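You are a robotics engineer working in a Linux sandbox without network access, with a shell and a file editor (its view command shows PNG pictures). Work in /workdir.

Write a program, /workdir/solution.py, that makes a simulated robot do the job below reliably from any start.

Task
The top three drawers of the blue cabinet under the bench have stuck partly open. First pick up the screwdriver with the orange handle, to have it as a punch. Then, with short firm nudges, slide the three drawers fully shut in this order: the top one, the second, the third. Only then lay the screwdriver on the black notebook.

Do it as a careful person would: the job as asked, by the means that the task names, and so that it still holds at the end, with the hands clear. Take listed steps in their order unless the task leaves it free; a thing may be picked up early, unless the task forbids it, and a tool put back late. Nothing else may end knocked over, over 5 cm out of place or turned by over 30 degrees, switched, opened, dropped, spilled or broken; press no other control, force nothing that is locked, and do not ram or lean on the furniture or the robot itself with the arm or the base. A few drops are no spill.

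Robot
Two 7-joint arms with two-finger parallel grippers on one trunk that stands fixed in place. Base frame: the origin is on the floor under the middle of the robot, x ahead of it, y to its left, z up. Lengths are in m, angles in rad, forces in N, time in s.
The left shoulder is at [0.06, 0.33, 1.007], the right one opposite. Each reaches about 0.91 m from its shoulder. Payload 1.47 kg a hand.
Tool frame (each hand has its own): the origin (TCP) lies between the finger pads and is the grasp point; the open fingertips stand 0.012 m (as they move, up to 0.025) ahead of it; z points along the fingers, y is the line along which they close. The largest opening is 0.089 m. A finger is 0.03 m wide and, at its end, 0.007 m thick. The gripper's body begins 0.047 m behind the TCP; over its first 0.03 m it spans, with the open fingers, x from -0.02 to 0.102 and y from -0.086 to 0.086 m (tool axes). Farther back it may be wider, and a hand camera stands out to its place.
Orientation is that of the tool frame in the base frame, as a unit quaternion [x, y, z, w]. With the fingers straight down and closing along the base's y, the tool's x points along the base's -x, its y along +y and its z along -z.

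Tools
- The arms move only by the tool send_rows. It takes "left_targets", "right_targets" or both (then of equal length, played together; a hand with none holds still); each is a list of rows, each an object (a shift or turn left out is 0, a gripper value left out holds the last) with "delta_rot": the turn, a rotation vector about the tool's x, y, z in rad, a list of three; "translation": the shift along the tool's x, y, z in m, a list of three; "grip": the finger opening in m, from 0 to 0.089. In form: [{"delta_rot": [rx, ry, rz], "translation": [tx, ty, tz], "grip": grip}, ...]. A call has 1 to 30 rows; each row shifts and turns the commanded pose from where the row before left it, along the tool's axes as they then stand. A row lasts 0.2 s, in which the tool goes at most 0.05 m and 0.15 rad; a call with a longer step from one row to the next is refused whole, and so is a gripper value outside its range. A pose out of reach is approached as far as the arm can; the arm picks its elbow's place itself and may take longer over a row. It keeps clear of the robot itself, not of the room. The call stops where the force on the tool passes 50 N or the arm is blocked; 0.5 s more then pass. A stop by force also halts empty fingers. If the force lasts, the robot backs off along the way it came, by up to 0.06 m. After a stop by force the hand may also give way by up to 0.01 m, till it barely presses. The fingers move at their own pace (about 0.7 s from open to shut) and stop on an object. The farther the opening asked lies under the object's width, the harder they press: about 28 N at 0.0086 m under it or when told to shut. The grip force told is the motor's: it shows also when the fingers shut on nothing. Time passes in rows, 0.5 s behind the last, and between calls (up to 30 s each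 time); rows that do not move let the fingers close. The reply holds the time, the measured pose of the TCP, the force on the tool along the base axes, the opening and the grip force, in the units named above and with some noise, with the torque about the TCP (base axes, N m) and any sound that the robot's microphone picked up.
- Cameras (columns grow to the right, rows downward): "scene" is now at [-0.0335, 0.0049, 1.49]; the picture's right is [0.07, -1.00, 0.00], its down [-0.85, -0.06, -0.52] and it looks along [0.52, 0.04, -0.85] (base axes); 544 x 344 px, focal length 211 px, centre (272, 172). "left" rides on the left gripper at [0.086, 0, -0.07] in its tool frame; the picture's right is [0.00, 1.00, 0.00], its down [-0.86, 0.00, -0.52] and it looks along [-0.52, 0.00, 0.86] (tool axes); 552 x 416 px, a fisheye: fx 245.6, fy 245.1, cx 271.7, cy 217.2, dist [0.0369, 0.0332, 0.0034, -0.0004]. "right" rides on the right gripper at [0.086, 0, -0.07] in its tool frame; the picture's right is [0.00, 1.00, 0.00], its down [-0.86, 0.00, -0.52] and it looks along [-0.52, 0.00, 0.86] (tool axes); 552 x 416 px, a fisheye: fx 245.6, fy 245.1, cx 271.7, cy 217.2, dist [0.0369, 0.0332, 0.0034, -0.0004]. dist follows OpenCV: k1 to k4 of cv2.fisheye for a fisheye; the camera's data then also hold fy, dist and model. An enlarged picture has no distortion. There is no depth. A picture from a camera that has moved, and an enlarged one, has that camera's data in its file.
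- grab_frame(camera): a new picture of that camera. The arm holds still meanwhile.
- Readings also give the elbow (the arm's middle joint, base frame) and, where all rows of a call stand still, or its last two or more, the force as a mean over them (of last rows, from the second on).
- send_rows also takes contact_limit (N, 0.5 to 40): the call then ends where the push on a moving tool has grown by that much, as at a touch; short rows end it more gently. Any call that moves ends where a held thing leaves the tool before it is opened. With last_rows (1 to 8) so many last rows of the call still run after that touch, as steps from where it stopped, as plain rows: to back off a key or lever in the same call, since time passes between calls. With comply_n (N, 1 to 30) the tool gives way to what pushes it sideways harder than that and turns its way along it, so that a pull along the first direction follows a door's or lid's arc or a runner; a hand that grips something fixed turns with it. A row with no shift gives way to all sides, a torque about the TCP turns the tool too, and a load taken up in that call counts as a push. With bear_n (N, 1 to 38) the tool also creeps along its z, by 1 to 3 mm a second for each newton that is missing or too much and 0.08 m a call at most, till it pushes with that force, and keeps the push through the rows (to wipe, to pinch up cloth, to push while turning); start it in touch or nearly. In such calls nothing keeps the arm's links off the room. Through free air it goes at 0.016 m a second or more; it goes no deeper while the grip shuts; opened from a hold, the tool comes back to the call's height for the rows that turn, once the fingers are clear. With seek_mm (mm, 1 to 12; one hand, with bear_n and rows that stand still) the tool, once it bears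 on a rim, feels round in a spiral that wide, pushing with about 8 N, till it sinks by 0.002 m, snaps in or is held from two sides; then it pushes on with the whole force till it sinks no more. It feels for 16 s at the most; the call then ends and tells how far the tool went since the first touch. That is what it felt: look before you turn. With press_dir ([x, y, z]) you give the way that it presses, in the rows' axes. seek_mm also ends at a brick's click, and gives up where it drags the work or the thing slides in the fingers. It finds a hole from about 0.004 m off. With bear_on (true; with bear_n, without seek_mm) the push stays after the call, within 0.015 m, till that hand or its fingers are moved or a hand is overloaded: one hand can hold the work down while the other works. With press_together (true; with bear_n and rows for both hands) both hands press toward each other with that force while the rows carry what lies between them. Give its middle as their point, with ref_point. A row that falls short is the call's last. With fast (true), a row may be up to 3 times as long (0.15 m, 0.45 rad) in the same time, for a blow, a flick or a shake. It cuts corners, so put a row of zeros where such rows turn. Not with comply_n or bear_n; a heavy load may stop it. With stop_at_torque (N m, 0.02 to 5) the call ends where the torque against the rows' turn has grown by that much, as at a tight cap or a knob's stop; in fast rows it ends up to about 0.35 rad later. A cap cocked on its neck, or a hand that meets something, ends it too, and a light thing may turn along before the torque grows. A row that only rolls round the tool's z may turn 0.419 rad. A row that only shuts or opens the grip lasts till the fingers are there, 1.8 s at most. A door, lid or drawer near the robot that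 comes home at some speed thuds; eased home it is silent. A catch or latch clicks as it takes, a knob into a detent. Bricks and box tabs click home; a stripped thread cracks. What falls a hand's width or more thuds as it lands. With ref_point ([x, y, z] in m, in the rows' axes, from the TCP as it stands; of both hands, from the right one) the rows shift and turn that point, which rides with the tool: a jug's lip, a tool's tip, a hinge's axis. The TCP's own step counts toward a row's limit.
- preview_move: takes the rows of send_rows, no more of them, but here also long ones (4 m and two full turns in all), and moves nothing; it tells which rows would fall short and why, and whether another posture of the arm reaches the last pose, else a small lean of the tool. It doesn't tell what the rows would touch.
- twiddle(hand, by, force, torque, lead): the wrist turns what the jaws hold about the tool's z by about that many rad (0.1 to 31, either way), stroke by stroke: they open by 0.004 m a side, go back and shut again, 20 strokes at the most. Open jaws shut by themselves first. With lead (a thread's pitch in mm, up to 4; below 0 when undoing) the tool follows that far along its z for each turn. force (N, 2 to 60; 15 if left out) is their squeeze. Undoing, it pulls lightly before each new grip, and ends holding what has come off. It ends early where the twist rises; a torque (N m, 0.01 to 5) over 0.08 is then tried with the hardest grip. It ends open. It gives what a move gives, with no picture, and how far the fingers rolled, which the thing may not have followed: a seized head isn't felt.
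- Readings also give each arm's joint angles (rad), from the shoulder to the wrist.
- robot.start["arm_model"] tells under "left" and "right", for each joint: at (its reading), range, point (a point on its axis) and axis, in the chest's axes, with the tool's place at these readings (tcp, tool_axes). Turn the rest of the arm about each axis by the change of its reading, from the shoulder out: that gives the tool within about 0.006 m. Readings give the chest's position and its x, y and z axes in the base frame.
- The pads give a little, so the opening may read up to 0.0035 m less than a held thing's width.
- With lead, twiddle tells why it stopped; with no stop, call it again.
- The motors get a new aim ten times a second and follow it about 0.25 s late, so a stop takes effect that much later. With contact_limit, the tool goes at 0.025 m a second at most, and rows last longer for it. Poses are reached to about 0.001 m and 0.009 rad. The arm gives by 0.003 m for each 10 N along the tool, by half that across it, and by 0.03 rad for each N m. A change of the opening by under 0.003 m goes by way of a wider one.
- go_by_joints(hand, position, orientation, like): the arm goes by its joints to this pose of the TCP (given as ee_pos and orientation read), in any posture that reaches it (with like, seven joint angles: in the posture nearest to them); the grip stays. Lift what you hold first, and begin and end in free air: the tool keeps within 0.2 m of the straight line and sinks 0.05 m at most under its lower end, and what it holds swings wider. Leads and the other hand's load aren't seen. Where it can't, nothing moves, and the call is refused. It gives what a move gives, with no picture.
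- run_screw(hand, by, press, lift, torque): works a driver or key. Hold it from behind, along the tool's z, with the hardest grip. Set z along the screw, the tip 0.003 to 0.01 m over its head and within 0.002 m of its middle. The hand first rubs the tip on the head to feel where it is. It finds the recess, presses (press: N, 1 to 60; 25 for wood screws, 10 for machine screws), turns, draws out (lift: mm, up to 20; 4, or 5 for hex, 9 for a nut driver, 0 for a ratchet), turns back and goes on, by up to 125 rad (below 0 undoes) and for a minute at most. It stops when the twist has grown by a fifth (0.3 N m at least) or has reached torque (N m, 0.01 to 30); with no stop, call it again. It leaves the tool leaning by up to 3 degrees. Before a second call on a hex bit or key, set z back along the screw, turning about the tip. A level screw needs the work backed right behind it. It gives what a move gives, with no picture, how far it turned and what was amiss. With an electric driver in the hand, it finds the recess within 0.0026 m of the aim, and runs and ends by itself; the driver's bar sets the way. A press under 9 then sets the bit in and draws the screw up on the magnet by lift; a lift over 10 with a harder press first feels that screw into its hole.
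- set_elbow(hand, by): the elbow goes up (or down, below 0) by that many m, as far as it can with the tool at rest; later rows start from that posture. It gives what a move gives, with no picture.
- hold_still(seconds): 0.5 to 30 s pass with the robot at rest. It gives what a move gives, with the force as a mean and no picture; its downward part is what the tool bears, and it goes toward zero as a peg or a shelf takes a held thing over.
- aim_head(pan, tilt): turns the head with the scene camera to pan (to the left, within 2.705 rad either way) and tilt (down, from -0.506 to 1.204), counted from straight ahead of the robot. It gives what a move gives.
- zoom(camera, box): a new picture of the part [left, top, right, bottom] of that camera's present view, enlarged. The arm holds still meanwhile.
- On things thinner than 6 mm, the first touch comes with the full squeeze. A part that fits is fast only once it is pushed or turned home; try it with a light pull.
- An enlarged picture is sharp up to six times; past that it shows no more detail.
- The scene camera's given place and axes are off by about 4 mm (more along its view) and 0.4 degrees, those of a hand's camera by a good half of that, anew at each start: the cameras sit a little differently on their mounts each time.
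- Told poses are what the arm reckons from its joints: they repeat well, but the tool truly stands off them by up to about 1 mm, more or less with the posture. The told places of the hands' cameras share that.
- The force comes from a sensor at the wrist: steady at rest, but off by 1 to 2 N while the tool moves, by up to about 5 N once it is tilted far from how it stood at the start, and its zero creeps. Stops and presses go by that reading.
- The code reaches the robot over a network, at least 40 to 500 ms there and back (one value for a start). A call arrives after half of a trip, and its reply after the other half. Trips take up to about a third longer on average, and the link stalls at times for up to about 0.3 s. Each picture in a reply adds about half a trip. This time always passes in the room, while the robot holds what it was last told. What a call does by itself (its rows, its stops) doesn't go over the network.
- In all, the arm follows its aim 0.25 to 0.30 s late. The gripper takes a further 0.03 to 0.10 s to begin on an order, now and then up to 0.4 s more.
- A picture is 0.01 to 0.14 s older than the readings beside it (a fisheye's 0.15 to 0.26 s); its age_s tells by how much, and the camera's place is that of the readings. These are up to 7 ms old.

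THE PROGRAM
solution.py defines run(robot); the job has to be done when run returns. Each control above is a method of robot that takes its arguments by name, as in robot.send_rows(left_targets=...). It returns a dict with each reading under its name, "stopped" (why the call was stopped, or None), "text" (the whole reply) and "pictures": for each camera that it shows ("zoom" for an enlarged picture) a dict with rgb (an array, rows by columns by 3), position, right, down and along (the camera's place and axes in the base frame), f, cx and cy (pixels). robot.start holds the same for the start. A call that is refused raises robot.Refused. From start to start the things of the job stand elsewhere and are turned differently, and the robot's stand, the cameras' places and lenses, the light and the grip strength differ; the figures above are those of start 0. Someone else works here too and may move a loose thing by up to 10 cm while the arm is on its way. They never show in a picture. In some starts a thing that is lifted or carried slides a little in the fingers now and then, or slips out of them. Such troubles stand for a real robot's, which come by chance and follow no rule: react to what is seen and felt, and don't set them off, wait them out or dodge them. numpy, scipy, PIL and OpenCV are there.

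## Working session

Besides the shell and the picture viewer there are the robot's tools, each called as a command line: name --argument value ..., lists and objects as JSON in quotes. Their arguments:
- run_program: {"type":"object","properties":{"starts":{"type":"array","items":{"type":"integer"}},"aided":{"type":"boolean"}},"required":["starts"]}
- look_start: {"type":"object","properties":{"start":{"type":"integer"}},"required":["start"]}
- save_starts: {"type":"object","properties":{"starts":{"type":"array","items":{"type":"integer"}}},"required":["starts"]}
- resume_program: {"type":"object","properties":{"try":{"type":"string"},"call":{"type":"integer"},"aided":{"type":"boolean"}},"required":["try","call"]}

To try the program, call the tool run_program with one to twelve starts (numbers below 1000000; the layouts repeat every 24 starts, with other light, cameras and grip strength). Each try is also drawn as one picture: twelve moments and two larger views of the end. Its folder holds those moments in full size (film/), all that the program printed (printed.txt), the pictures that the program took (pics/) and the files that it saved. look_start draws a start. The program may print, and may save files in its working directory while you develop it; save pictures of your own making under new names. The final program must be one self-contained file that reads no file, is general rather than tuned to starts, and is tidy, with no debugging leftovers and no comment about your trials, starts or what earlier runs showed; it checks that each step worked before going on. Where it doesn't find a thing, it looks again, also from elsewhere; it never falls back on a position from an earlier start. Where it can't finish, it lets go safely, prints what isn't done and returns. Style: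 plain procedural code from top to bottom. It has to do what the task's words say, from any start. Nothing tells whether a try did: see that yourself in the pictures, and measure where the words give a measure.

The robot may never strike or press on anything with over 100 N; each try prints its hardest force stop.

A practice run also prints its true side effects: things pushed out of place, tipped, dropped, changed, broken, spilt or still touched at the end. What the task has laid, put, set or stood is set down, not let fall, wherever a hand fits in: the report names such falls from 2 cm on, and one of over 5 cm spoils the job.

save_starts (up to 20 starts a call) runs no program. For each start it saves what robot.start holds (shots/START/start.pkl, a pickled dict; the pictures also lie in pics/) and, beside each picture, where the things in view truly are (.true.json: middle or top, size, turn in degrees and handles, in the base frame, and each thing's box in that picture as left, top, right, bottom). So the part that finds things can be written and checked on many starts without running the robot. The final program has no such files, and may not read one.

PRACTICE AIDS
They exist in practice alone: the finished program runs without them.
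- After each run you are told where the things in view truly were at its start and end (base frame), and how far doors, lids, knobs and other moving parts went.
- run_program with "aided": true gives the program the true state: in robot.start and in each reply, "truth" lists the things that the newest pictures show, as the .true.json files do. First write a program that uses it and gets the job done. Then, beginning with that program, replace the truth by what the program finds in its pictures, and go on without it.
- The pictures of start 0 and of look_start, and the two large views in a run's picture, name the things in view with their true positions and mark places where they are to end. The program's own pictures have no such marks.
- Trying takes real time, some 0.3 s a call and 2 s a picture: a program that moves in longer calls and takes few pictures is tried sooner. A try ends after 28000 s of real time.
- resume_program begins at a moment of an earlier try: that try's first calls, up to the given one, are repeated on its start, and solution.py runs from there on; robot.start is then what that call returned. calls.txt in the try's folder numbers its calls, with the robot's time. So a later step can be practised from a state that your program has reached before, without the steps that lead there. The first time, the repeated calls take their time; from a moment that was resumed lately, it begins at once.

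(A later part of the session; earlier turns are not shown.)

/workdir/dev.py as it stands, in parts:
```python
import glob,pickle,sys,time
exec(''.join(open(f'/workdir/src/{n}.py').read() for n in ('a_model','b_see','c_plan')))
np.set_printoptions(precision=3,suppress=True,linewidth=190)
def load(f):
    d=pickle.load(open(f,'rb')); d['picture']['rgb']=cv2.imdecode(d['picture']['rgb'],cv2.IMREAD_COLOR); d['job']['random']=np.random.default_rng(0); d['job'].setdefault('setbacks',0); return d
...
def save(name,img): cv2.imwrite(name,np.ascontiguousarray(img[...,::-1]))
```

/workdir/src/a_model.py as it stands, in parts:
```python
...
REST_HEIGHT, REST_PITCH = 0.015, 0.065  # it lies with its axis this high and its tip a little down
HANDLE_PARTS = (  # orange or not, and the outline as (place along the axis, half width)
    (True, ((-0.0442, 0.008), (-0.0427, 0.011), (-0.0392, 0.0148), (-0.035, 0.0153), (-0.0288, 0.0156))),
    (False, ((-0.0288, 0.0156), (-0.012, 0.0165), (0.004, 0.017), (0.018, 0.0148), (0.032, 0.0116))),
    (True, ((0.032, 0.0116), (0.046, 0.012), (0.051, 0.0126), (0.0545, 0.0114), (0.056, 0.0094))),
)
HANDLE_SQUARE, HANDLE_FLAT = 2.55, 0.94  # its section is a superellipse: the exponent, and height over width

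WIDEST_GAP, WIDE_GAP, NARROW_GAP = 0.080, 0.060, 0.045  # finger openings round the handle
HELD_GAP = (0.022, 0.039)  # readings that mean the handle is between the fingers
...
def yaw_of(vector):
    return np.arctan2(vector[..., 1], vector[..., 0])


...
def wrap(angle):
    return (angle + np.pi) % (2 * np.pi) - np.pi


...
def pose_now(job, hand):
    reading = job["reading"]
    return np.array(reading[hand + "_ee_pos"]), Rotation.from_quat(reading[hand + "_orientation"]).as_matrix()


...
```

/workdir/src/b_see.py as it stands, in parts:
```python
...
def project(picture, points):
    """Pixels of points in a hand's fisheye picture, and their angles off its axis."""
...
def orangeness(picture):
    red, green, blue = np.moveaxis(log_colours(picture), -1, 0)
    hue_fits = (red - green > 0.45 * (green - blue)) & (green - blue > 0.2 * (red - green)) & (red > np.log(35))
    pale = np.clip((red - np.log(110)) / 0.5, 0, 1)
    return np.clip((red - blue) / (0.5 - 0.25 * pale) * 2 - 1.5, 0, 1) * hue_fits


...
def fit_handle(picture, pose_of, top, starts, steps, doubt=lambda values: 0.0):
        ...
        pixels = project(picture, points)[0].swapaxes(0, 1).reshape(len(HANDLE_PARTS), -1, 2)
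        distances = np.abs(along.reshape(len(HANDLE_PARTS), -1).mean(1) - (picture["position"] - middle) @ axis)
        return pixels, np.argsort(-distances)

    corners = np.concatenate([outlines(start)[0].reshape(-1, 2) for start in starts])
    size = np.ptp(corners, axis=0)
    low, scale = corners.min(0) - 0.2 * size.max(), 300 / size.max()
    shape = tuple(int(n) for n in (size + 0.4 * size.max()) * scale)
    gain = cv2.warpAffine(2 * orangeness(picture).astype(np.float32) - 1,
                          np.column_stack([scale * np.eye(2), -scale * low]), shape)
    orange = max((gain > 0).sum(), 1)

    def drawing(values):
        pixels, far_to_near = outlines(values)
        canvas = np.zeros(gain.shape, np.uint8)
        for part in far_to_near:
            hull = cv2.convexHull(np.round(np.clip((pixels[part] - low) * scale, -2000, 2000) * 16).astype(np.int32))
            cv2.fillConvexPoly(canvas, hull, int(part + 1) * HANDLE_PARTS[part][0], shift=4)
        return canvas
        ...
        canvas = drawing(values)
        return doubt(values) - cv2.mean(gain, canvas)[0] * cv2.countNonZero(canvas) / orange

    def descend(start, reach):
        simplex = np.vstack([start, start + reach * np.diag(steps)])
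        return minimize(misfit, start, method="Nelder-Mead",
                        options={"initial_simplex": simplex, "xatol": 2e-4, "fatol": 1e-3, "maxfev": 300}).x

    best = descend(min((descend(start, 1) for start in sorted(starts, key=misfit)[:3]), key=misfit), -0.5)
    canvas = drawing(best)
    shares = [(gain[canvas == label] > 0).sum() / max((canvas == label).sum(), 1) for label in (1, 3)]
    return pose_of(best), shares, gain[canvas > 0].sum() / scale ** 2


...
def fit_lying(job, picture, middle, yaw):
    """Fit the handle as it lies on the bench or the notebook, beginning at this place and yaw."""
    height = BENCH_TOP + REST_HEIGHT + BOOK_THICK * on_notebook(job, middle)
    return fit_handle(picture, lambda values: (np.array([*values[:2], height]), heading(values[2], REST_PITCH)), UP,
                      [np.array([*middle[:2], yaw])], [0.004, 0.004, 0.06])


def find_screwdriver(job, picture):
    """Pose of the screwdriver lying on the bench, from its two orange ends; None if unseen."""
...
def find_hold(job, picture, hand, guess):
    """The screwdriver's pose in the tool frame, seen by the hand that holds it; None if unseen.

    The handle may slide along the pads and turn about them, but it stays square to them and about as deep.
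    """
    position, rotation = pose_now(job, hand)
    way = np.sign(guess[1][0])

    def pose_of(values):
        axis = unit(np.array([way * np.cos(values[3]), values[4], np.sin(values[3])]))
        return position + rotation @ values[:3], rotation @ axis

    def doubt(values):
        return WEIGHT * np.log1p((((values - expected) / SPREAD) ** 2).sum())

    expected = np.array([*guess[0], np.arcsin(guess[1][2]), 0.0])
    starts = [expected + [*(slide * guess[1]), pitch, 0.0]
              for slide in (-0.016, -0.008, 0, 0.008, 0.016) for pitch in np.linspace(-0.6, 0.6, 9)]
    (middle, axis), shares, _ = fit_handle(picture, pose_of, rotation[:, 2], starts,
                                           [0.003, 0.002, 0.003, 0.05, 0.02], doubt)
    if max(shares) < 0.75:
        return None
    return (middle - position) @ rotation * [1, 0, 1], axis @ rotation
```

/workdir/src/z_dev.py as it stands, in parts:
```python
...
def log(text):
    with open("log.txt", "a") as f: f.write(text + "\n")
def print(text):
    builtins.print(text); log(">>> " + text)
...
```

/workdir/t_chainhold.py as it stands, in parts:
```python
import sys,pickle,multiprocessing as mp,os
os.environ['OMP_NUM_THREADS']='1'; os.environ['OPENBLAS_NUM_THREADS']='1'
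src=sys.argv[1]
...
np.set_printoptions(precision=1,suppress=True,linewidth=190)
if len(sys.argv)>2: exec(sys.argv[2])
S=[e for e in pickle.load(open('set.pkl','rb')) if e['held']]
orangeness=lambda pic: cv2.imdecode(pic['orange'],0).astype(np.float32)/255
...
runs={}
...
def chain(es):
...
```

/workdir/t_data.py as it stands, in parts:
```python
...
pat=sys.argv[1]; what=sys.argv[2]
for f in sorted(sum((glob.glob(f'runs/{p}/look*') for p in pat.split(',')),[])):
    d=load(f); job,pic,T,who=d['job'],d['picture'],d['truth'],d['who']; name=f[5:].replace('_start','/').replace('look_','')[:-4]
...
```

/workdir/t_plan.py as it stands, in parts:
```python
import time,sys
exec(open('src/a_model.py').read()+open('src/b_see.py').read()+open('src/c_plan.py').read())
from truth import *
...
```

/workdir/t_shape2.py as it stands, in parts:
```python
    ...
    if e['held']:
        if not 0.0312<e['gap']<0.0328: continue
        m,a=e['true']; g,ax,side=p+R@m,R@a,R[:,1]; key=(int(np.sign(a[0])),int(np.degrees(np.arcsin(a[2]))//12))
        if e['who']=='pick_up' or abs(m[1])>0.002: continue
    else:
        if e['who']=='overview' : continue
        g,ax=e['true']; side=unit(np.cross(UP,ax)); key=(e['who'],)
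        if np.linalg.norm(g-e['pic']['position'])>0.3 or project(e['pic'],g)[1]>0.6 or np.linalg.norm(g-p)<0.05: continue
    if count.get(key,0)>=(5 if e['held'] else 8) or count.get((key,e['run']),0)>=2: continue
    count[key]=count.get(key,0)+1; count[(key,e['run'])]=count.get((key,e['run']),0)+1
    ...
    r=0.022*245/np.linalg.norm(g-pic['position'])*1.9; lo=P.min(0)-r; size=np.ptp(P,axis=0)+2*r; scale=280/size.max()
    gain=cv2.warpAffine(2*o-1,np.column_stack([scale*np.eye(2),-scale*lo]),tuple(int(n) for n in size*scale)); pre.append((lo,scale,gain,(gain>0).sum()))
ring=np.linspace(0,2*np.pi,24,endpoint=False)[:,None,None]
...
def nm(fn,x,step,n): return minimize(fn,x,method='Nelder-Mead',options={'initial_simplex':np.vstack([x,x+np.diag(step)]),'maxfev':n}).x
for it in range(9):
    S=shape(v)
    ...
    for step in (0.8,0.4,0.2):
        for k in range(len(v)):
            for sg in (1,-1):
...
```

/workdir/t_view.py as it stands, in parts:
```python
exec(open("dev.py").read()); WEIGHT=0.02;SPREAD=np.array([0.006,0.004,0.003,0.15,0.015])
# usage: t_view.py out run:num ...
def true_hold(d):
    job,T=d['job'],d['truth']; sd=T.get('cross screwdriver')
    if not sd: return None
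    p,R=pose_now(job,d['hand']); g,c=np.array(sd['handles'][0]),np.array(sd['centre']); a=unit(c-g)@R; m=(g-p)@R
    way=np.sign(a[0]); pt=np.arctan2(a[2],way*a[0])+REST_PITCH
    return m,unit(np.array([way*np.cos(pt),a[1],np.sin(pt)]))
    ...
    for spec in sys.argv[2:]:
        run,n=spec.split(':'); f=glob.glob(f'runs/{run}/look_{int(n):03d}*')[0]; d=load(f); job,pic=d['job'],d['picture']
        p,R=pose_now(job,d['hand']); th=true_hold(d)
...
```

View /workdir/m.png

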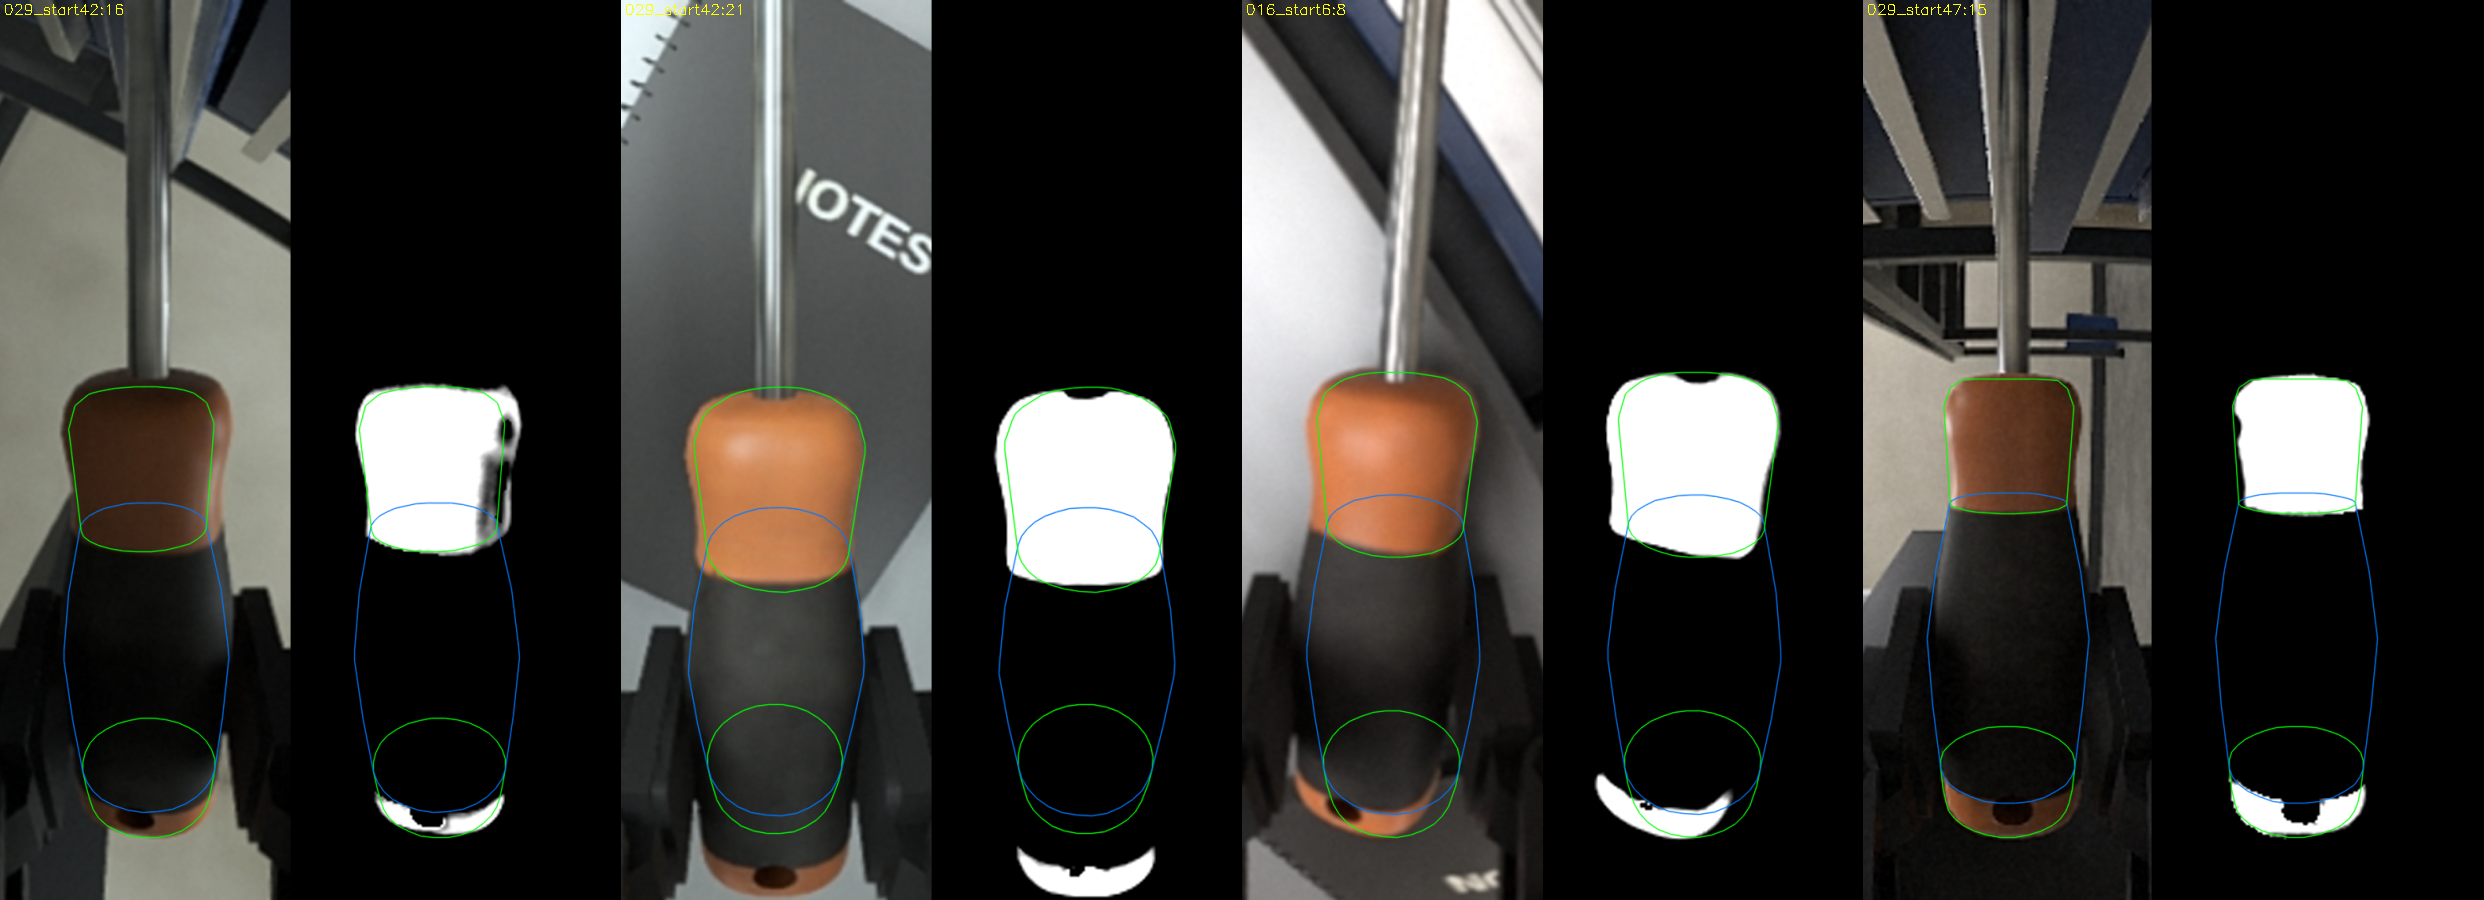

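```bash
cd /workdir && python3 - <<'EOF'
b=open('src/b_see.py').read()
b=b.replace("cv2.warpAffine(2 * orangeness(picture).astype(np.float32) - 1,","cv2.warpAffine((1 + K) * orangeness(picture).astype(np.float32) - K,")
b=b.replace("orange = max((gain > 0).sum(), 1)","orange = max((gain > 0.3).sum(), 1)")
b=b.replace("sorted(starts, key=misfit)[:3]","sorted(starts, key=misfit)[:NS]")
b=b.replace('''    starts = [expected + [*(slide * guess[1]), pitch, 0.0]
              for slide in (-0.016, -0.008, 0, 0.008, 0.016) for pitch in np.linspace(-0.6, 0.6, 9)]''','''    starts = [expected + [slide, 0.0, depth, pitch, 0.0] for slide in np.linspace(-0.015, 0.015, 7)
              for depth in (-0.004, 0.0, 0.004) for pitch in np.linspace(-0.5, 0.5, 11)]''')
b=b.replace("return WEIGHT * np.log1p((((values - expected) / SPREAD) ** 2).sum())","return PRIOR((values - expected) / SPREAD)")
open('src/b_see.py','w').write(b)
t=open('t_chainhold.py').read()
t=t.replace("if len(sys.argv)>2: exec(sys.argv[2])","K=1;NS=4;SPREAD=np.array([0.006,0.004,0.003,0.15,0.015]);PRIOR=lambda z:0.02*np.log1p((z**2).sum())\nif len(sys.argv)>2: exec(sys.argv[2])")
t=t.replace("if e['held']]","if e['held'] and e['name'][:6] not in ('019/4/','019/9/','016/6/','019/10','029/40','016/16','020/21','016/13')]")
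open('t_chainhold.py','w').write(t)
EOF
sed -i 's/; WEIGHT=0.02;SPREAD/; K=0.4;NS=4;PRIOR=lambda z:0.02*np.log1p((z**2).sum());SPREAD/' t_view.py
for k in 1 0.5 0.25; do echo K=$k; SUB=1 python3 t_chainhold.py src "K=$k"; done
```

```text
K=1
none []
cols: tip along, across, side, pitch, mid x, mid z
1 (-60, -18) 1 mean [ 0.3 -3.6 -2.5 -0.9 -0.2 -1.2] rms [0.3 3.6 2.5 0.9 0.2 1.2] max [0.3 3.6 2.5 0.9 0.2 1.2]
1 (-18, 10) 48 mean [-1.8  4.   0.1  1.1 -1.8  0.9] rms [2.6 6.6 1.3 1.7 2.6 1.9] max [ 6.8 19.3  2.6  5.1  6.7  5.7]
1 (10, 25) 140 mean [ 0.3  2.7 -0.3  0.8  0.2  0.6] rms [2.1 4.2 1.9 1.2 2.2 1.1] max [ 4.6 11.6  5.1  3.2  5.   2.5]
1 (25, 40) 42 mean [-0.5  2.5 -0.9  0.9 -0.4 -0.3] rms [1.2 3.4 1.7 1.2 1.  1. ] max [3.  7.3 3.6 2.5 2.9 1.9]
1 (40, 70) 4 mean [-0.1 -4.9  0.2 -2.6 -1.5  1.8] rms [0.2 7.4 0.8 3.5 1.6 1.9] max [ 0.4 14.3  1.1  6.5  2.4  2.8]
-1 (-60, -18) 45 mean [-1.9  3.9 -0.4  1.4  1.6  1. ] rms [2.7 4.6 2.4 1.6 2.3 1.3] max [ 4.9 11.4  8.8  3.8  4.6  3. ]
-1 (-18, 10) 100 mean [-0.5  2.8  0.2  0.8  0.4  0.6] rms [2.7 3.3 2.4 1.  2.8 1.1] max [6.2 7.4 5.8 2.5 6.2 3. ]
-1 (10, 25) 18 mean [-2.4  3.1 -4.8  1.   2.3 -0.3] rms [3.  3.3 4.9 1.1 2.8 1. ] max [6.4 5.1 6.1 1.9 5.9 2.2]
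5 bad of 398
   017/4/022_see_hold 1 50 [ -0.4 -14.3   0.4  -6.5  -2.4   2.8]
   029/42/012_see_hold 1 5 [-6.2 15.6  1.9  4.  -6.1  4. ]
   029/42/016_see_hold 1 4 [-6.2 18.8 -0.3  5.1 -5.9  4.4]
K=0.5
none []
cols: tip along, across, side, pitch, mid x, mid z
1 (-60, -18) 1 mean [ 0.4 -3.2 -0.7 -0.8  0.1 -1. ] rms [0.4 3.2 0.7 0.8 0.1 1. ] max [0.4 3.2 0.7 0.8 0.1 1. ]
1 (-18, 10) 48 mean [-0.9  1.4  0.2  0.3 -0.9  0.5] rms [1.6 3.9 1.3 1.  1.6 1.4] max [ 5.  13.7  3.1  3.1  5.2  4.7]
1 (10, 25) 140 mean [ 0.5  1.1 -0.6  0.2  0.4  0.7] rms [2.2 3.5 2.3 1.1 2.2 1.2] max [ 4.5 10.5  5.9  3.5  4.8  2.7]
1 (25, 40) 42 mean [-0.4  1.6 -1.1  0.6 -0.3 -0.3] rms [1.1 3.2 1.9 1.1 0.9 1.2] max [2.8 6.4 4.4 2.2 2.8 2.1]
1 (40, 70) 4 mean [ 0.1 -3.   0.1 -1.8 -1.2  1.7] rms [0.2 6.  0.6 2.8 1.2 1.7] max [ 0.2 11.8  0.8  5.3  1.6  2.4]
-1 (-60, -18) 45 mean [-2.1  4.9 -0.6  1.8  1.8  0.8] rms [2.8 5.5 2.5 2.  2.5 1.2] max [ 5.1 12.4  9.3  4.5  4.9  2.7]
-1 (-18, 10) 100 mean [-1.   3.9  0.2  1.2  0.9  0.4] rms [2.8 4.2 2.4 1.4 2.9 1. ] max [6.8 8.4 6.5 2.9 6.8 3. ]
-1 (10, 25) 18 mean [-3.6  4.8 -4.9  1.5  3.5 -0.5] rms [4.2 4.9 5.  1.6 4.  1.2] max [8.3 7.7 6.4 2.8 7.8 2.5]
2 bad of 398
   029/42/018_see_hold 1 5 [-5.  13.7  0.6  3.1 -5.2  4.7]
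   029/54/021_see_hold -1 -31 [-4.5 12.4  1.1  4.5  3.5  2.1]
K=0.25
none []
cols: tip along, across, side, pitch, mid x, mid z
1 (-60, -18) 1 mean [ 1.1 -3.5  0.3 -1.   0.8 -1.1] rms [1.1 3.5 0.3 1.  0.8 1.1] max [1.1 3.5 0.3 1.  0.8 1.1]
1 (-18, 10) 48 mean [-0.3 -0.5  0.2 -0.4 -0.4  0.5] rms [1.1 3.  1.4 0.8 1.1 1.2] max [2.6 6.9 2.6 1.8 2.8 3.3]
1 (10, 25) 140 mean [ 0.7 -0.7 -0.7 -0.4  0.6  0.7] rms [2.2 3.4 2.5 1.1 2.2 1.1] max [4.9 9.8 6.3 3.6 4.9 2.7]
1 (25, 40) 42 mean [-0.3  1.2 -1.2  0.4 -0.3  0. ] rms [1.1 2.9 2.  1.  1.  1. ] max [2.5 6.3 5.4 2.5 2.8 1.7]
1 (40, 70) 4 mean [ 0.3 -3.2  0.1 -2.  -1.1  2. ] rms [0.4 6.7 0.7 3.  1.2 2. ] max [ 0.6 13.4  1.   5.9  1.5  2.6]
-1 (-60, -18) 45 mean [-2.3  6.3 -0.7  2.4  2.   0.8] rms [2.9 6.7 2.4 2.5 2.6 1.2] max [ 5.2 13.4  8.6  4.9  5.1  2.5]
-1 (-18, 10) 100 mean [-1.5  4.7  0.3  1.7  1.4  0.1] rms [3.  5.1 2.5 1.8 3.  1. ] max [7.3 8.7 6.6 3.  7.2 3.3]
-1 (10, 25) 18 mean [-5.1  2.9 -5.1  2.5  3.2 -5.2] rms [5.5 8.6 5.1 3.5 4.  5.4] max [ 9.2 34.6  6.3 12.5  8.5  7.7]
4 bad of 398
   017/4/022_see_hold 1 50 [  0.2 -13.4   0.6  -5.9  -1.5   2.6]
   019/17/006_see_hold -1 -37 [ 0.4 12.7  0.4  4.4 -1.  -0.1]
   029/30/010_pick_up -1 19 [-9.  34.6 -5.4 12.5  5.  -1.2]
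   029/54/021_see_hold -1 -31 [-4.6 13.4  1.7  4.9  3.5  2. ]
```

```bash
cd /workdir && sed -i "s/gain=cv2.warpAffine(2\*o-1,/gain=cv2.warpAffine(1.35*o-0.35,/; s/(gain>0).sum()))/(gain>0.3).sum()))/; s/if e\['who'\]=='pick_up' or abs(m\[1\])>0.002: continue/if e['who']=='pick_up' or abs(m[1])>0.002 or (a[0]<0 and a[2]>0.42): continue/; s/>=(5 if e\['held'\] else 8)/>=(16 if e['held'] else 12)/; s/for k in range(len(v)):/for k in [k for k in range(len(v)) if k!=8]:/; s/^v=np.array.*/v=np.array([-44.2,8,11,14.8,15.3,-28.8,15.6,16.5,17,14.8,32,11.6,12,56,12.6,11.4,9.4,2.6,3.])/; s/range(9)/range(6)/; s/0.0312<e\['gap'\]<0.0328/0.0312<e['gap']<0.0333/" t_shape2.py && time python3 t_shape2.py
```

```text
144 {('reach_handle',): 12, (1, 1): 16, (1, 3): 13, (-1, -2): 13, (1, 0): 16, (-1, 0): 16, (-1, -1): 13, (1, 2): 16, ('rise_and_look',): 12, (1, 4): 5, (-1, -3): 6, (-1, -4): 3, (1, 5): 1, (1, -2): 1, (1, -1): 1}
mean [ 0.519 -0.38  -0.885  0.152]
0 -0.9275 [-45.    5.2  11.   15.   15.9 -28.4  16.   16.5  17.   16.4  31.8  11.6  12.8  56.   12.8  11.8  10.    2.4   2.8] [2.052 1.241 2.758 1.198]
mean [-0.071 -0.387  0.006 -0.043]
1 -0.9319 [-45.    5.2  11.   15.   15.9 -28.4  16.   16.5  17.   17.2  31.8  11.6  12.8  56.   12.8  11.8  10.    2.4   2.6] [2.042 1.263 2.686 1.195]
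mean [-0.077 -0.377  0.051  0.033]
2 -0.9323 [-45.    5.2  11.   15.   15.9 -28.4  16.   16.5  17.   17.2  31.8  11.6  12.8  56.   12.8  11.8   9.8   2.4   2.6] [2.036 1.255 2.674 1.149]
mean [-0.043 -0.389  0.011 -0.027]
3 -0.9327 [-45.    5.2  11.   15.   15.9 -28.4  16.   16.5  17.   17.2  31.8  11.6  12.8  56.   12.8  11.8   9.8   2.4   2.6] [2.033 1.255 2.672 1.133]
mean [-0.04  -0.381  0.031  0.041]
4 -0.9329 [-45.    5.2  11.   15.   15.9 -28.4  16.   16.5  17.   17.2  31.8  11.6  12.8  56.   12.8  11.8   9.8   2.4   2.6] [2.041 1.248 2.695 1.143]
mean [-0.028 -0.395  0.014  0.001]
5 -0.9333 [-45.    5.2  11.   15.   15.9 -28.4  16.   16.5  17.   17.2  31.8  11.6  12.8  56.   12.8  11.8   9.8   2.4   2.6] [2.041 1.248 2.706 1.145]
[[[-0.045, 0.0052], [-0.0435, 0.011], [-0.04, 0.015], [-0.036, 0.0159], [-0.0284, 0.016]], [[-0.0284, 0.016], [-0.012, 0.0165], [0.004, 0.017], [0.018, 0.0172], [0.0318, 0.0116]], [[0.0318, 0.0116], [0.046, 0.0128], [0.051, 0.0128], [0.0545, 0.0118], [0.056, 0.0098]]]
real	0m34.670s
user	0m34.669s
sys	0m0.112s
```

```bash
cd /workdir && python3 - <<'EOF'
a=open('src/a_model.py').read()
old=a[a.index('HANDLE_PARTS = ('):a.index('WIDEST_GAP, WIDE_GAP')]
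new='''HANDLE_PARTS = (  # orange or not, and the outline as (place along the axis, half width)
    (True, ((-0.045, 0.0052), (-0.0435, 0.011), (-0.04, 0.015), (-0.036, 0.0159), (-0.0284, 0.016))),
    (False, ((-0.0284, 0.016), (-0.012, 0.0165), (0.004, 0.017), (0.018, 0.016), (0.0318, 0.0116))),
    (True, ((0.0318, 0.0116), (0.046, 0.0128), (0.051, 0.0128), (0.0545, 0.0118), (0.056, 0.0098))),
)
HANDLE_SQUARE, HANDLE_FLAT = 2.5, 0.945  # its section is a superellipse: the exponent, and height over width

'''
open('src/a_model.py','w').write(a.replace(old,new))
EOF
for k in "K=0.35" "K=0.35;PRIOR=lambda z:0.004*(z**2).sum()" "K=0.35;PRIOR=lambda z:0.004*(z**2).sum();SPREAD=np.array([0.008,0.005,0.002,0.25,0.02])"; do echo $k; SUB=1 python3 t_chainhold.py src "$k"; done
```

```text
K=0.35
none []
cols: tip along, across, side, pitch, mid x, mid z
1 (-60, -18) 1 mean [-0.  -3.8 -0.2 -0.9 -0.5 -1.1] rms [0.  3.8 0.2 0.9 0.5 1.1] max [0.  3.8 0.2 0.9 0.5 1.1]
1 (-18, 10) 48 mean [-1.2  1.3  0.2  0.3 -1.2  0.4] rms [1.7 3.4 1.4 0.9 1.7 1.2] max [4.  9.1 2.8 2.4 4.2 3.5]
1 (10, 25) 140 mean [ 0.5  0.9 -0.7  0.1  0.3  0.7] rms [2.1 3.3 2.4 1.  2.2 1.2] max [4.8 9.7 5.9 2.6 5.  3. ]
1 (25, 40) 42 mean [-0.4  1.4 -1.3  0.5 -0.4 -0.2] rms [1.1 3.2 2.1 1.  1.  1.2] max [2.9 7.1 5.5 2.4 2.9 2.1]
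1 (40, 70) 4 mean [ 0.1 -3.1  0.1 -1.9 -1.3  1.7] rms [0.2 5.  0.8 2.5 1.3 1.8] max [0.3 9.6 1.1 4.5 1.7 2.3]
-1 (-60, -18) 45 mean [-1.8  2.1 -0.8  0.7  1.5  0.8] rms [2.5 3.3 2.5 1.2 2.2 1.2] max [4.7 7.7 8.7 2.4 4.6 2.6]
-1 (-18, 10) 100 mean [ 0.1  1.1  0.3  0.2 -0.2  0.5] rms [2.5 2.1 2.5 0.7 2.6 1. ] max [4.9 6.1 6.5 2.1 5.  3.1]
-1 (10, 25) 18 mean [-1.6  3.3 -5.1  1.1  1.4 -0.2] rms [2.5 3.5 5.1 1.3 2.3 1.1] max [6.2 6.2 6.3 2.5 5.6 2.3]
0 bad of 398
K=0.35;PRIOR=lambda z:0.004*(z**2).sum()
none []
cols: tip along, across, side, pitch, mid x, mid z
1 (-60, -18) 1 mean [-0.9  2.8 -0.6  1.9 -1.6 -1.8] rms [0.9 2.8 0.6 1.9 1.6 1.8] max [0.9 2.8 0.6 1.9 1.6 1.8]
1 (-18, 10) 48 mean [-1.2  1.9  0.3  0.3 -1.3  0.9] rms [1.7 3.9 1.3 0.9 1.8 1.6] max [3.9 9.8 2.9 2.2 4.2 4. ]
1 (10, 25) 140 mean [ 0.5  0.8 -0.4  0.1  0.4  0.6] rms [2.2 3.3 1.9 1.  2.2 1.1] max [ 4.8 10.5  5.4  2.7  4.8  2.8]
1 (25, 40) 42 mean [-0.4  1.5 -1.1  0.5 -0.4 -0.2] rms [1.2 3.3 1.8 1.1 1.  1.1] max [2.9 7.1 4.4 2.4 3.  2.1]
1 (40, 70) 4 mean [ 0.  -2.4  0.7 -1.5 -1.1  1.4] rms [0.1 5.1 1.  2.4 1.2 1.5] max [0.2 9.9 1.6 4.5 1.7 2.1]
-1 (-60, -18) 45 mean [-1.7  1.7 -0.4  0.6  1.5  0.9] rms [2.5 3.2 2.5 1.1 2.2 1.1] max [4.7 6.3 9.4 2.  4.3 2.1]
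-1 (-18, 10) 100 mean [ 0.1  1.1  0.4  0.2 -0.2  0.6] rms [2.6 2.  2.4 0.7 2.7 1. ] max [5.  4.4 6.2 2.  5.  3.1]
-1 (10, 25) 18 mean [-1.5  3.4 -4.5  1.1  1.5 -0. ] rms [2.5 3.5 4.6 1.2 2.3 1.2] max [6.2 5.  5.7 2.1 5.6 2.4]
0 bad of 398
K=0.35;PRIOR=lambda z:0.004*(z**2).sum();SPREAD=np.array([0.008,0.005,0.002,0.25,0.02])
none []
cols: tip along, across, side, pitch, mid x, mid z
1 (-60, -18) 1 mean [-1.  -3.   0.  -1.  -1.   0.1] rms [1.  3.  0.  1.  1.  0.1] max [1.  3.  0.  1.  1.  0.1]
1 (-18, 10) 48 mean [-1.2  1.6  0.2  0.3 -1.3  0.7] rms [1.7 3.7 1.3 0.9 1.8 1.5] max [4.3 9.4 2.8 2.2 4.6 4.2]
1 (10, 25) 140 mean [ 0.5  1.1 -0.3  0.2  0.3  0.7] rms [2.2 3.5 1.8 1.  2.2 1.2] max [4.8 9.8 5.3 3.6 5.1 3.2]
1 (25, 40) 42 mean [-0.4  1.5 -1.   0.5 -0.4 -0.2] rms [1.2 3.4 1.7 1.1 1.  1.2] max [3.  8.2 3.7 2.7 2.9 2.1]
1 (40, 70) 4 mean [-0.  -2.6  0.7 -1.7 -1.4  1.6] rms [0.2 5.4 0.9 2.5 1.5 1.7] max [ 0.2 10.3  1.5  4.9  2.   2.3]
-1 (-60, -18) 45 mean [-1.8  1.8 -0.2  0.6  1.5  0.9] rms [2.5 3.3 2.4 1.2 2.2 1.2] max [4.6 8.4 8.8 2.8 4.2 3. ]
-1 (-18, 10) 100 mean [ 0.1  1.1  0.3  0.2 -0.2  0.5] rms [2.5 2.  2.5 0.7 2.7 1. ] max [4.9 4.6 6.9 1.8 4.9 3. ]
-1 (10, 25) 18 mean [-1.4  2.6 -4.2  1.1  1.2 -0.7] rms [2.4 2.9 4.3 1.2 2.1 1.2] max [6.1 5.2 5.8 2.3 5.4 2.9]
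0 bad of 398
```

```bash
cd /workdir && python3 - <<'EOF'
b=open('src/b_see.py').read()
b=b.replace('''    gain = cv2.warpAffine((1 + K) * orangeness(picture).astype(np.float32) - K,''','''    # Gleams and shade bite into the orange, so missing orange counts less against a pose than found orange for it.
    gain = cv2.warpAffine(1.35 * orangeness(picture).astype(np.float32) - 0.35,''')
b=b.replace("[:NS]","[:4]")
b=b.replace("return PRIOR((values - expected) / SPREAD)","return 0.004 * (((values - expected) / [0.008, 0.005, 0.003, 0.2, 0.015]) ** 2).sum()")
b=b.replace("(gain[canvas == label] > 0).sum()","(gain[canvas == label] > 0.3).sum()")
open('src/b_see.py','w').write(b)
EOF
sed -i 's/; K=0.4;NS=4.*$//' t_view.py
cat > t_shares.py <<'EOF'
exec(open('t_chainhold.py').read().split("if __name__")[0])
inner=fit_handle; log=[]
def fit_handle(*a,**k):
    r=inner(*a,**k); log.append(r[1]); return r
def job(es):
    log.clear(); out=chain(es); return [(o,s) for o,s in zip(out,log)]
with mp.get_context('fork').Pool(2) as P: res=sum(P.map(job,list(runs.values()),1),[])
sh=np.array([s for o,s in res]); np.set_printoptions(precision=2)
print(len(res),'max pct',np.percentile(sh.max(1),[0,1,5,50]),'min pct',np.percentile(sh.min(1),[0,1,5,50]))
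for o,s in res:
    if o[3] is None or min(s)<0.4 or max(s)<0.85 or np.abs(o[3][:3]).max()>12: print(o[0],int(o[1]),round(o[2]),o[3],np.array(s))
EOF
time python3 t_shares.py src
```

```text
947 max pct [0.76 0.82 0.86 0.95] min pct [0.   0.43 0.64 0.81]
016/3/006_see_hold -1 -25 [-3.77  0.7  -0.4  -0.15  2.95  2.6 ] [0.81 0.83]
016/3/007_see_hold -1 -25 [-3.74  0.84 -0.38 -0.59  2.32  3.83] [0.81 0.83]
016/3/008_see_hold -1 -25 [-3.6  -2.43 -0.65 -1.55  2.43  3.17] [0.82 0.83]
016/3/010_see_hold -1 -28 [-3.86  0.44  0.02 -0.26  2.86  2.83] [0.84 0.84]
016/3/011_see_hold -1 -28 [-3.49 -0.72 -0.54 -0.78  2.37  2.92] [0.82 0.82]
016/3/012_see_hold -1 -31 [-3.66  2.31  1.31  0.52  2.7   2.61] [0.82 0.8 ]
016/3/013_see_hold -1 -33 [-4.5   9.5   1.67  2.97  2.88  3.43] [0.79 0.77]
016/8/006_see_hold -1 -16 [-1.67  0.13 -0.2  -0.31  1.34  1.39] [0.84 0.8 ]
016/8/008_see_hold -1 -16 [-1.47  1.39 -1.71 -0.12  0.93  2.06] [0.84 0.79]
016/8/010_see_hold -1 -16 [-1.93  0.26  0.05 -0.32  1.54  1.63] [0.85 0.81]
016/8/011_see_hold -1 -16 [-1.62  0.16  1.97 -0.64  1.    2.29] [0.84 0.77]
016/8/012_see_hold -1 -16 [-1.67 -2.28 -1.86 -1.42  1.11  2.01] [0.82 0.75]
016/8/013_see_hold -1 -16 [-1.43 -3.18 -0.51 -2.04  0.61  2.72] [0.82 0.81]
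016/8/015_see_hold -1 -17 [-1.89  0.38  0.37 -0.59  1.2   2.48] [0.82 0.85]
016/8/017_see_hold -1 -18 [-2.04 -1.04 -0.72 -1.09  1.31  2.47] [0.81 0.84]
017/16/020_see_hold 1 36 [-1.93 -2.01 -1.04 -0.65 -1.41 -1.3 ] [0.39 0.93]
017/16/023_see_hold 1 52 [ -2.78 -14.08  -0.54  -6.3   -3.7    0.58] [0.34 0.92]
017/20/002_pick_up 1 30 [-5.53 -9.07 35.66 -2.25 -0.97 -0.51] [0.45 0.91]
017/20/003_pick_up 1 30 [ -8.33 -26.43  37.74  -8.63  -1.33  -0.7 ] [0.33 0.8 ]
019/11/002_pick_up 1 16 [-31.47 -47.94 -73.61 -18.01  -4.94  -1.31] [0.   0.76]
019/11/005_pick_up 1 16 [-32.82 -43.58 -78.43 -16.12  -5.2   -1.41] [0.   0.77]
019/11/006_pick_up 1 16 [-31.57 -38.99 -77.76 -14.15  -5.84  -1.54] [0.   0.76]
019/21/003_pick_up 1 -1 [ -4.48  -7.86 -38.79  -3.15   0.62   0.45] [0.07 0.87]
019/8/002_pick_up -1 1 [ -5.85  10.61 -40.98   3.46   0.12   1.5 ] [0.89 0.32]
019/8/003_pick_up -1 1 [ -4.68   9.05 -37.25   3.66  -0.04  -0.58] [0.86 0.09]
019/8/004_see_hold -1 1 [ -1.72   2.77 -16.81   1.21   0.81  -0.52] [0.94 0.51]
019/8/005_see_hold -1 2 [ -2.23   1.22 -16.92   0.84   1.31  -1.08] [0.94 0.53]
020/8/017_see_hold -1 -11 [-1.15 -0.31  1.31 -0.77  0.77  1.99] [0.83 0.8 ]
020/8/018_see_hold -1 -10 [-0.29 -2.06 -0.07 -1.55 -0.16  2.23] [0.83 0.81]
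020/8/019_see_hold -1 -11 [-0.46 -0.35 -1.9  -0.78  0.09  1.84] [0.85 0.8 ]
029/42/016_see_hold 1 4 [-3.57  9.99  0.82  2.38 -3.66  3.19] [0.57 0.84]
029/42/017_see_hold 1 5 [-4.11 10.07  1.1   2.35 -4.24  3.27] [0.49 0.84]
029/42/018_see_hold 1 5 [-4.76 11.53 -0.07  2.38 -5.03  4.55] [0.46 0.84]
029/51/006_see_hold -1 -25 [-1.02 -2.31  1.01 -0.79  0.95  0.31] [0.81 0.82]
029/51/007_see_hold -1 -25 [-0.59 -3.41 -0.73 -1.51  0.18  0.89] [0.81 0.83]
029/51/008_see_hold -1 -26 [-0.79 -1.65 -1.56 -0.45  0.88 -0.05] [0.82 0.85]
029/51/010_see_hold -1 -21 [-1.63 -3.62  2.5  -1.49  1.28  1.01] [0.83 0.85]
029/54/013_see_hold -1 -29 [-4.11  1.44  0.11  0.57  3.66  1.87] [0.84 0.84]
029/54/014_see_hold -1 -29 [-4.63  1.65  2.6   0.61  4.03  2.2 ] [0.84 0.84]
029/54/015_see_hold -1 -29 [-3.89 -1.36  1.61 -0.85  2.91  2.72] [0.84 0.81]
029/54/016_see_hold -1 -30 [-4.51 -0.76  2.23 -0.08  4.17  1.77] [0.82 0.82]
029/54/017_see_hold -1 -31 [-4.39  2.85  1.29  1.37  4.2   1.44] [0.82 0.82]
029/54/018_see_hold -1 -30 [-3.73  1.39  3.61  0.59  3.33  1.61] [0.82 0.82]
029/54/019_see_hold -1 -30 [-4.21  0.34  2.83  0.36  3.95  1.52] [0.83 0.81]
real	2m9.107s
user	4m11.768s
sys	0m1.368s
```

```bash
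cd /workdir && cat > t_lying.py <<'EOF'
import sys,multiprocessing as mp,os,glob,pickle
os.environ['OMP_NUM_THREADS']='1'; os.environ['OPENBLAS_NUM_THREADS']='1'
exec(open('dev.py').read().replace('/workdir/src/','/workdir/'+sys.argv[1]+'/'))
cv2.setNumThreads(1)
fs=[f for p in sys.argv[2].split(',') for f in sorted(glob.glob(f'runs/{p}/look*')) if any(w in f for w in ('overview','reach_handle','rise_and'))]
def one(f):
    d=load(f); job,pic=d['job'],d['picture']; sd=d['truth'].get('cross screwdriver')
    if job['holder']: return None
    low=np.linalg.norm(pose_now(job,d['hand'])[0]-sd['handles'][0])<0.03 if sd else False
    if low:
        r,sh,_=fit_lying(job,pic,np.array(sd['handles'][0])+0.002,np.radians(sd['yaw'])+0.02)
    else: r,sh=find_screwdriver(job,pic),None
    kind='low' if low else 'far' if d['who']=='overview' else 'near'
    name=f[5:].replace('_start','/').replace('look_','')[:-4]
    if r is None or sd is None: return name,kind,None,(r is None,sd and sd['handles'])
    return name,kind,np.array([*((r[0]-sd['handles'][0])*1000)[:2],np.degrees(wrap(yaw_of(r[1])-np.radians(sd['yaw'])))]),sh
with mp.get_context('fork').Pool(2) as P: res=[r for r in P.map(one,fs,4) if r]
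np.set_printoptions(precision=1)
for kind in ('far','near','low'):
    E=np.array([r[2] for r in res if r[1]==kind and r[2] is not None]); print(kind,len(E),'median abs',np.median(np.abs(E),0),'p95',np.percentile(np.abs(E),95,axis=0))
print('low shares',np.percentile([max(r[3]) for r in res if r[1]=='low'],[0,2,10,50])*100)
for r in res:
    if r[2] is None or np.abs(r[2]).max()>(13 if r[1]=='far' else 6): print(*r)
EOF
python3 t_lying.py src_old '017*,018*,020*,028*,029*'; echo; python3 t_lying.py src '017*,018*,020*,028*,029*'
```

```text
far 104 median abs [3.3 2.  0.9] p95 [8.5 6.7 2.5]
near 115 median abs [1.  1.3 0.4] p95 [4.  4.2 1.6]
low 53 median abs [1.1 1.1 0.4] p95 [3.6 4.3 2.4]
low shares [87.9 89.2 94.1 97.5]
017/18/025_overview far None (True, [[0.637, 0.191, 0.928]])
020/11/031_overview far None (True, [[0.576, 0.217, 0.928]])
020/21/010_reach_handle near [6.6 9.1 4.1] None
020/21/011_reach_handle low [7.6 6.6 5.1] [np.float64(0.7037037037037037), np.float64(0.953637617705272)]
020/21/012_rise_and_look near [8.8 7.3 3.6] None
028/31/003_reach_handle near None (True, [[0.564, -0.157, 0.915]])
029/38/028_overview far None (True, [[0.75, 0.401, 0.928]])
029/54/001_overview far None (True, [[0.833, -0.067, 0.915]])
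029/54/002_overview far None (True, [[0.833, -0.067, 0.915]])

far 105 median abs [3.4 2.  0.9] p95 [8.5 7.  2.6]
near 116 median abs [1.1 1.2 0.5] p95 [4.1 4.4 1.7]
low 53 median abs [1.  1.3 0.5] p95 [3.5 4.  3.7]
low shares [84.7 89.7 93.8 97.7]
020/21/010_reach_handle near [6.7 9.  4.3] None
020/21/011_reach_handle low [6.4 5.7 4.4] [np.float64(0.6638225255972696), np.float64(0.9322723253757736)]
020/21/012_rise_and_look near [9.1 7.3 3.3] None
028/31/003_reach_handle near [ 8.7 -0.9 -2.6] None
029/30/028_overview far None (True, [[0.713, 0.18, 0.928]])
029/38/028_overview far None (True, [[0.75, 0.401, 0.928]])
029/54/001_overview far None (True, [[0.833, -0.067, 0.915]])
029/54/002_overview far None (True, [[0.833, -0.067, 0.915]])
```

```bash
cd /workdir && sed -i 's/if max(shares) < 0.75:/if max(shares) < 0.7:/' src/b_see.py && cat > t_far.py <<'EOF'
exec(open("dev.py").read())
tiles=[]
for spec in sys.argv[2:]:
    run,n=spec.split(':'); f=glob.glob(f'runs/{run}/look_{int(n):03d}*')[0]; d=load(f); job,pic=d['job'],d['picture']
    sd=d['truth']['cross screwdriver']; c=project(pic,np.array(sd['handles'][0]))[0].astype(int)
    o=np.repeat((orangeness(pic)*255).astype(np.uint8)[...,None],3,-1)
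    crop=lambda im: cv2.resize(np.pad(im,((45,45),(45,45),(0,0)))[c[1]:c[1]+90,c[0]:c[0]+90],(416,416),interpolation=cv2.INTER_CUBIC)
    tiles.append(np.hstack([pic['rgb'],crop(pic['rgb']),crop(o)]))
    inner=fit_lying
    def fit_lying(*a):
        r=inner(*a); print(spec,r[0][0],np.array(r[1]),round(r[2])); return r
    find_screwdriver(job,pic); fit_lying=inner
save(sys.argv[1],np.vstack(tiles))
EOF
python3 t_far.py m.png 029_start54:1 029_start54:2 029_start30:28 029_start38:28
```

```text
029_start54:1 [ 0.816 -0.07   0.915] [0.544 0.255] 73
029_start54:1 [ 0.827 -0.068  0.915] [0.227 0.633] 78
029_start54:2 [ 0.816 -0.061  0.915] [0.676 0.278] 130
029_start54:2 [ 0.827 -0.065  0.915] [0.288 0.806] 141
029_start30:28 [0.701 0.186 0.928] [0.994 0.   ] 293
029_start30:28 [0.698 0.201 0.928] [0. 1.] 273
029_start38:28 [0.731 0.41  0.928] [0.958 0.   ] 101
029_start38:28 [0.716 0.437 0.928] [0.    0.995] 117
```

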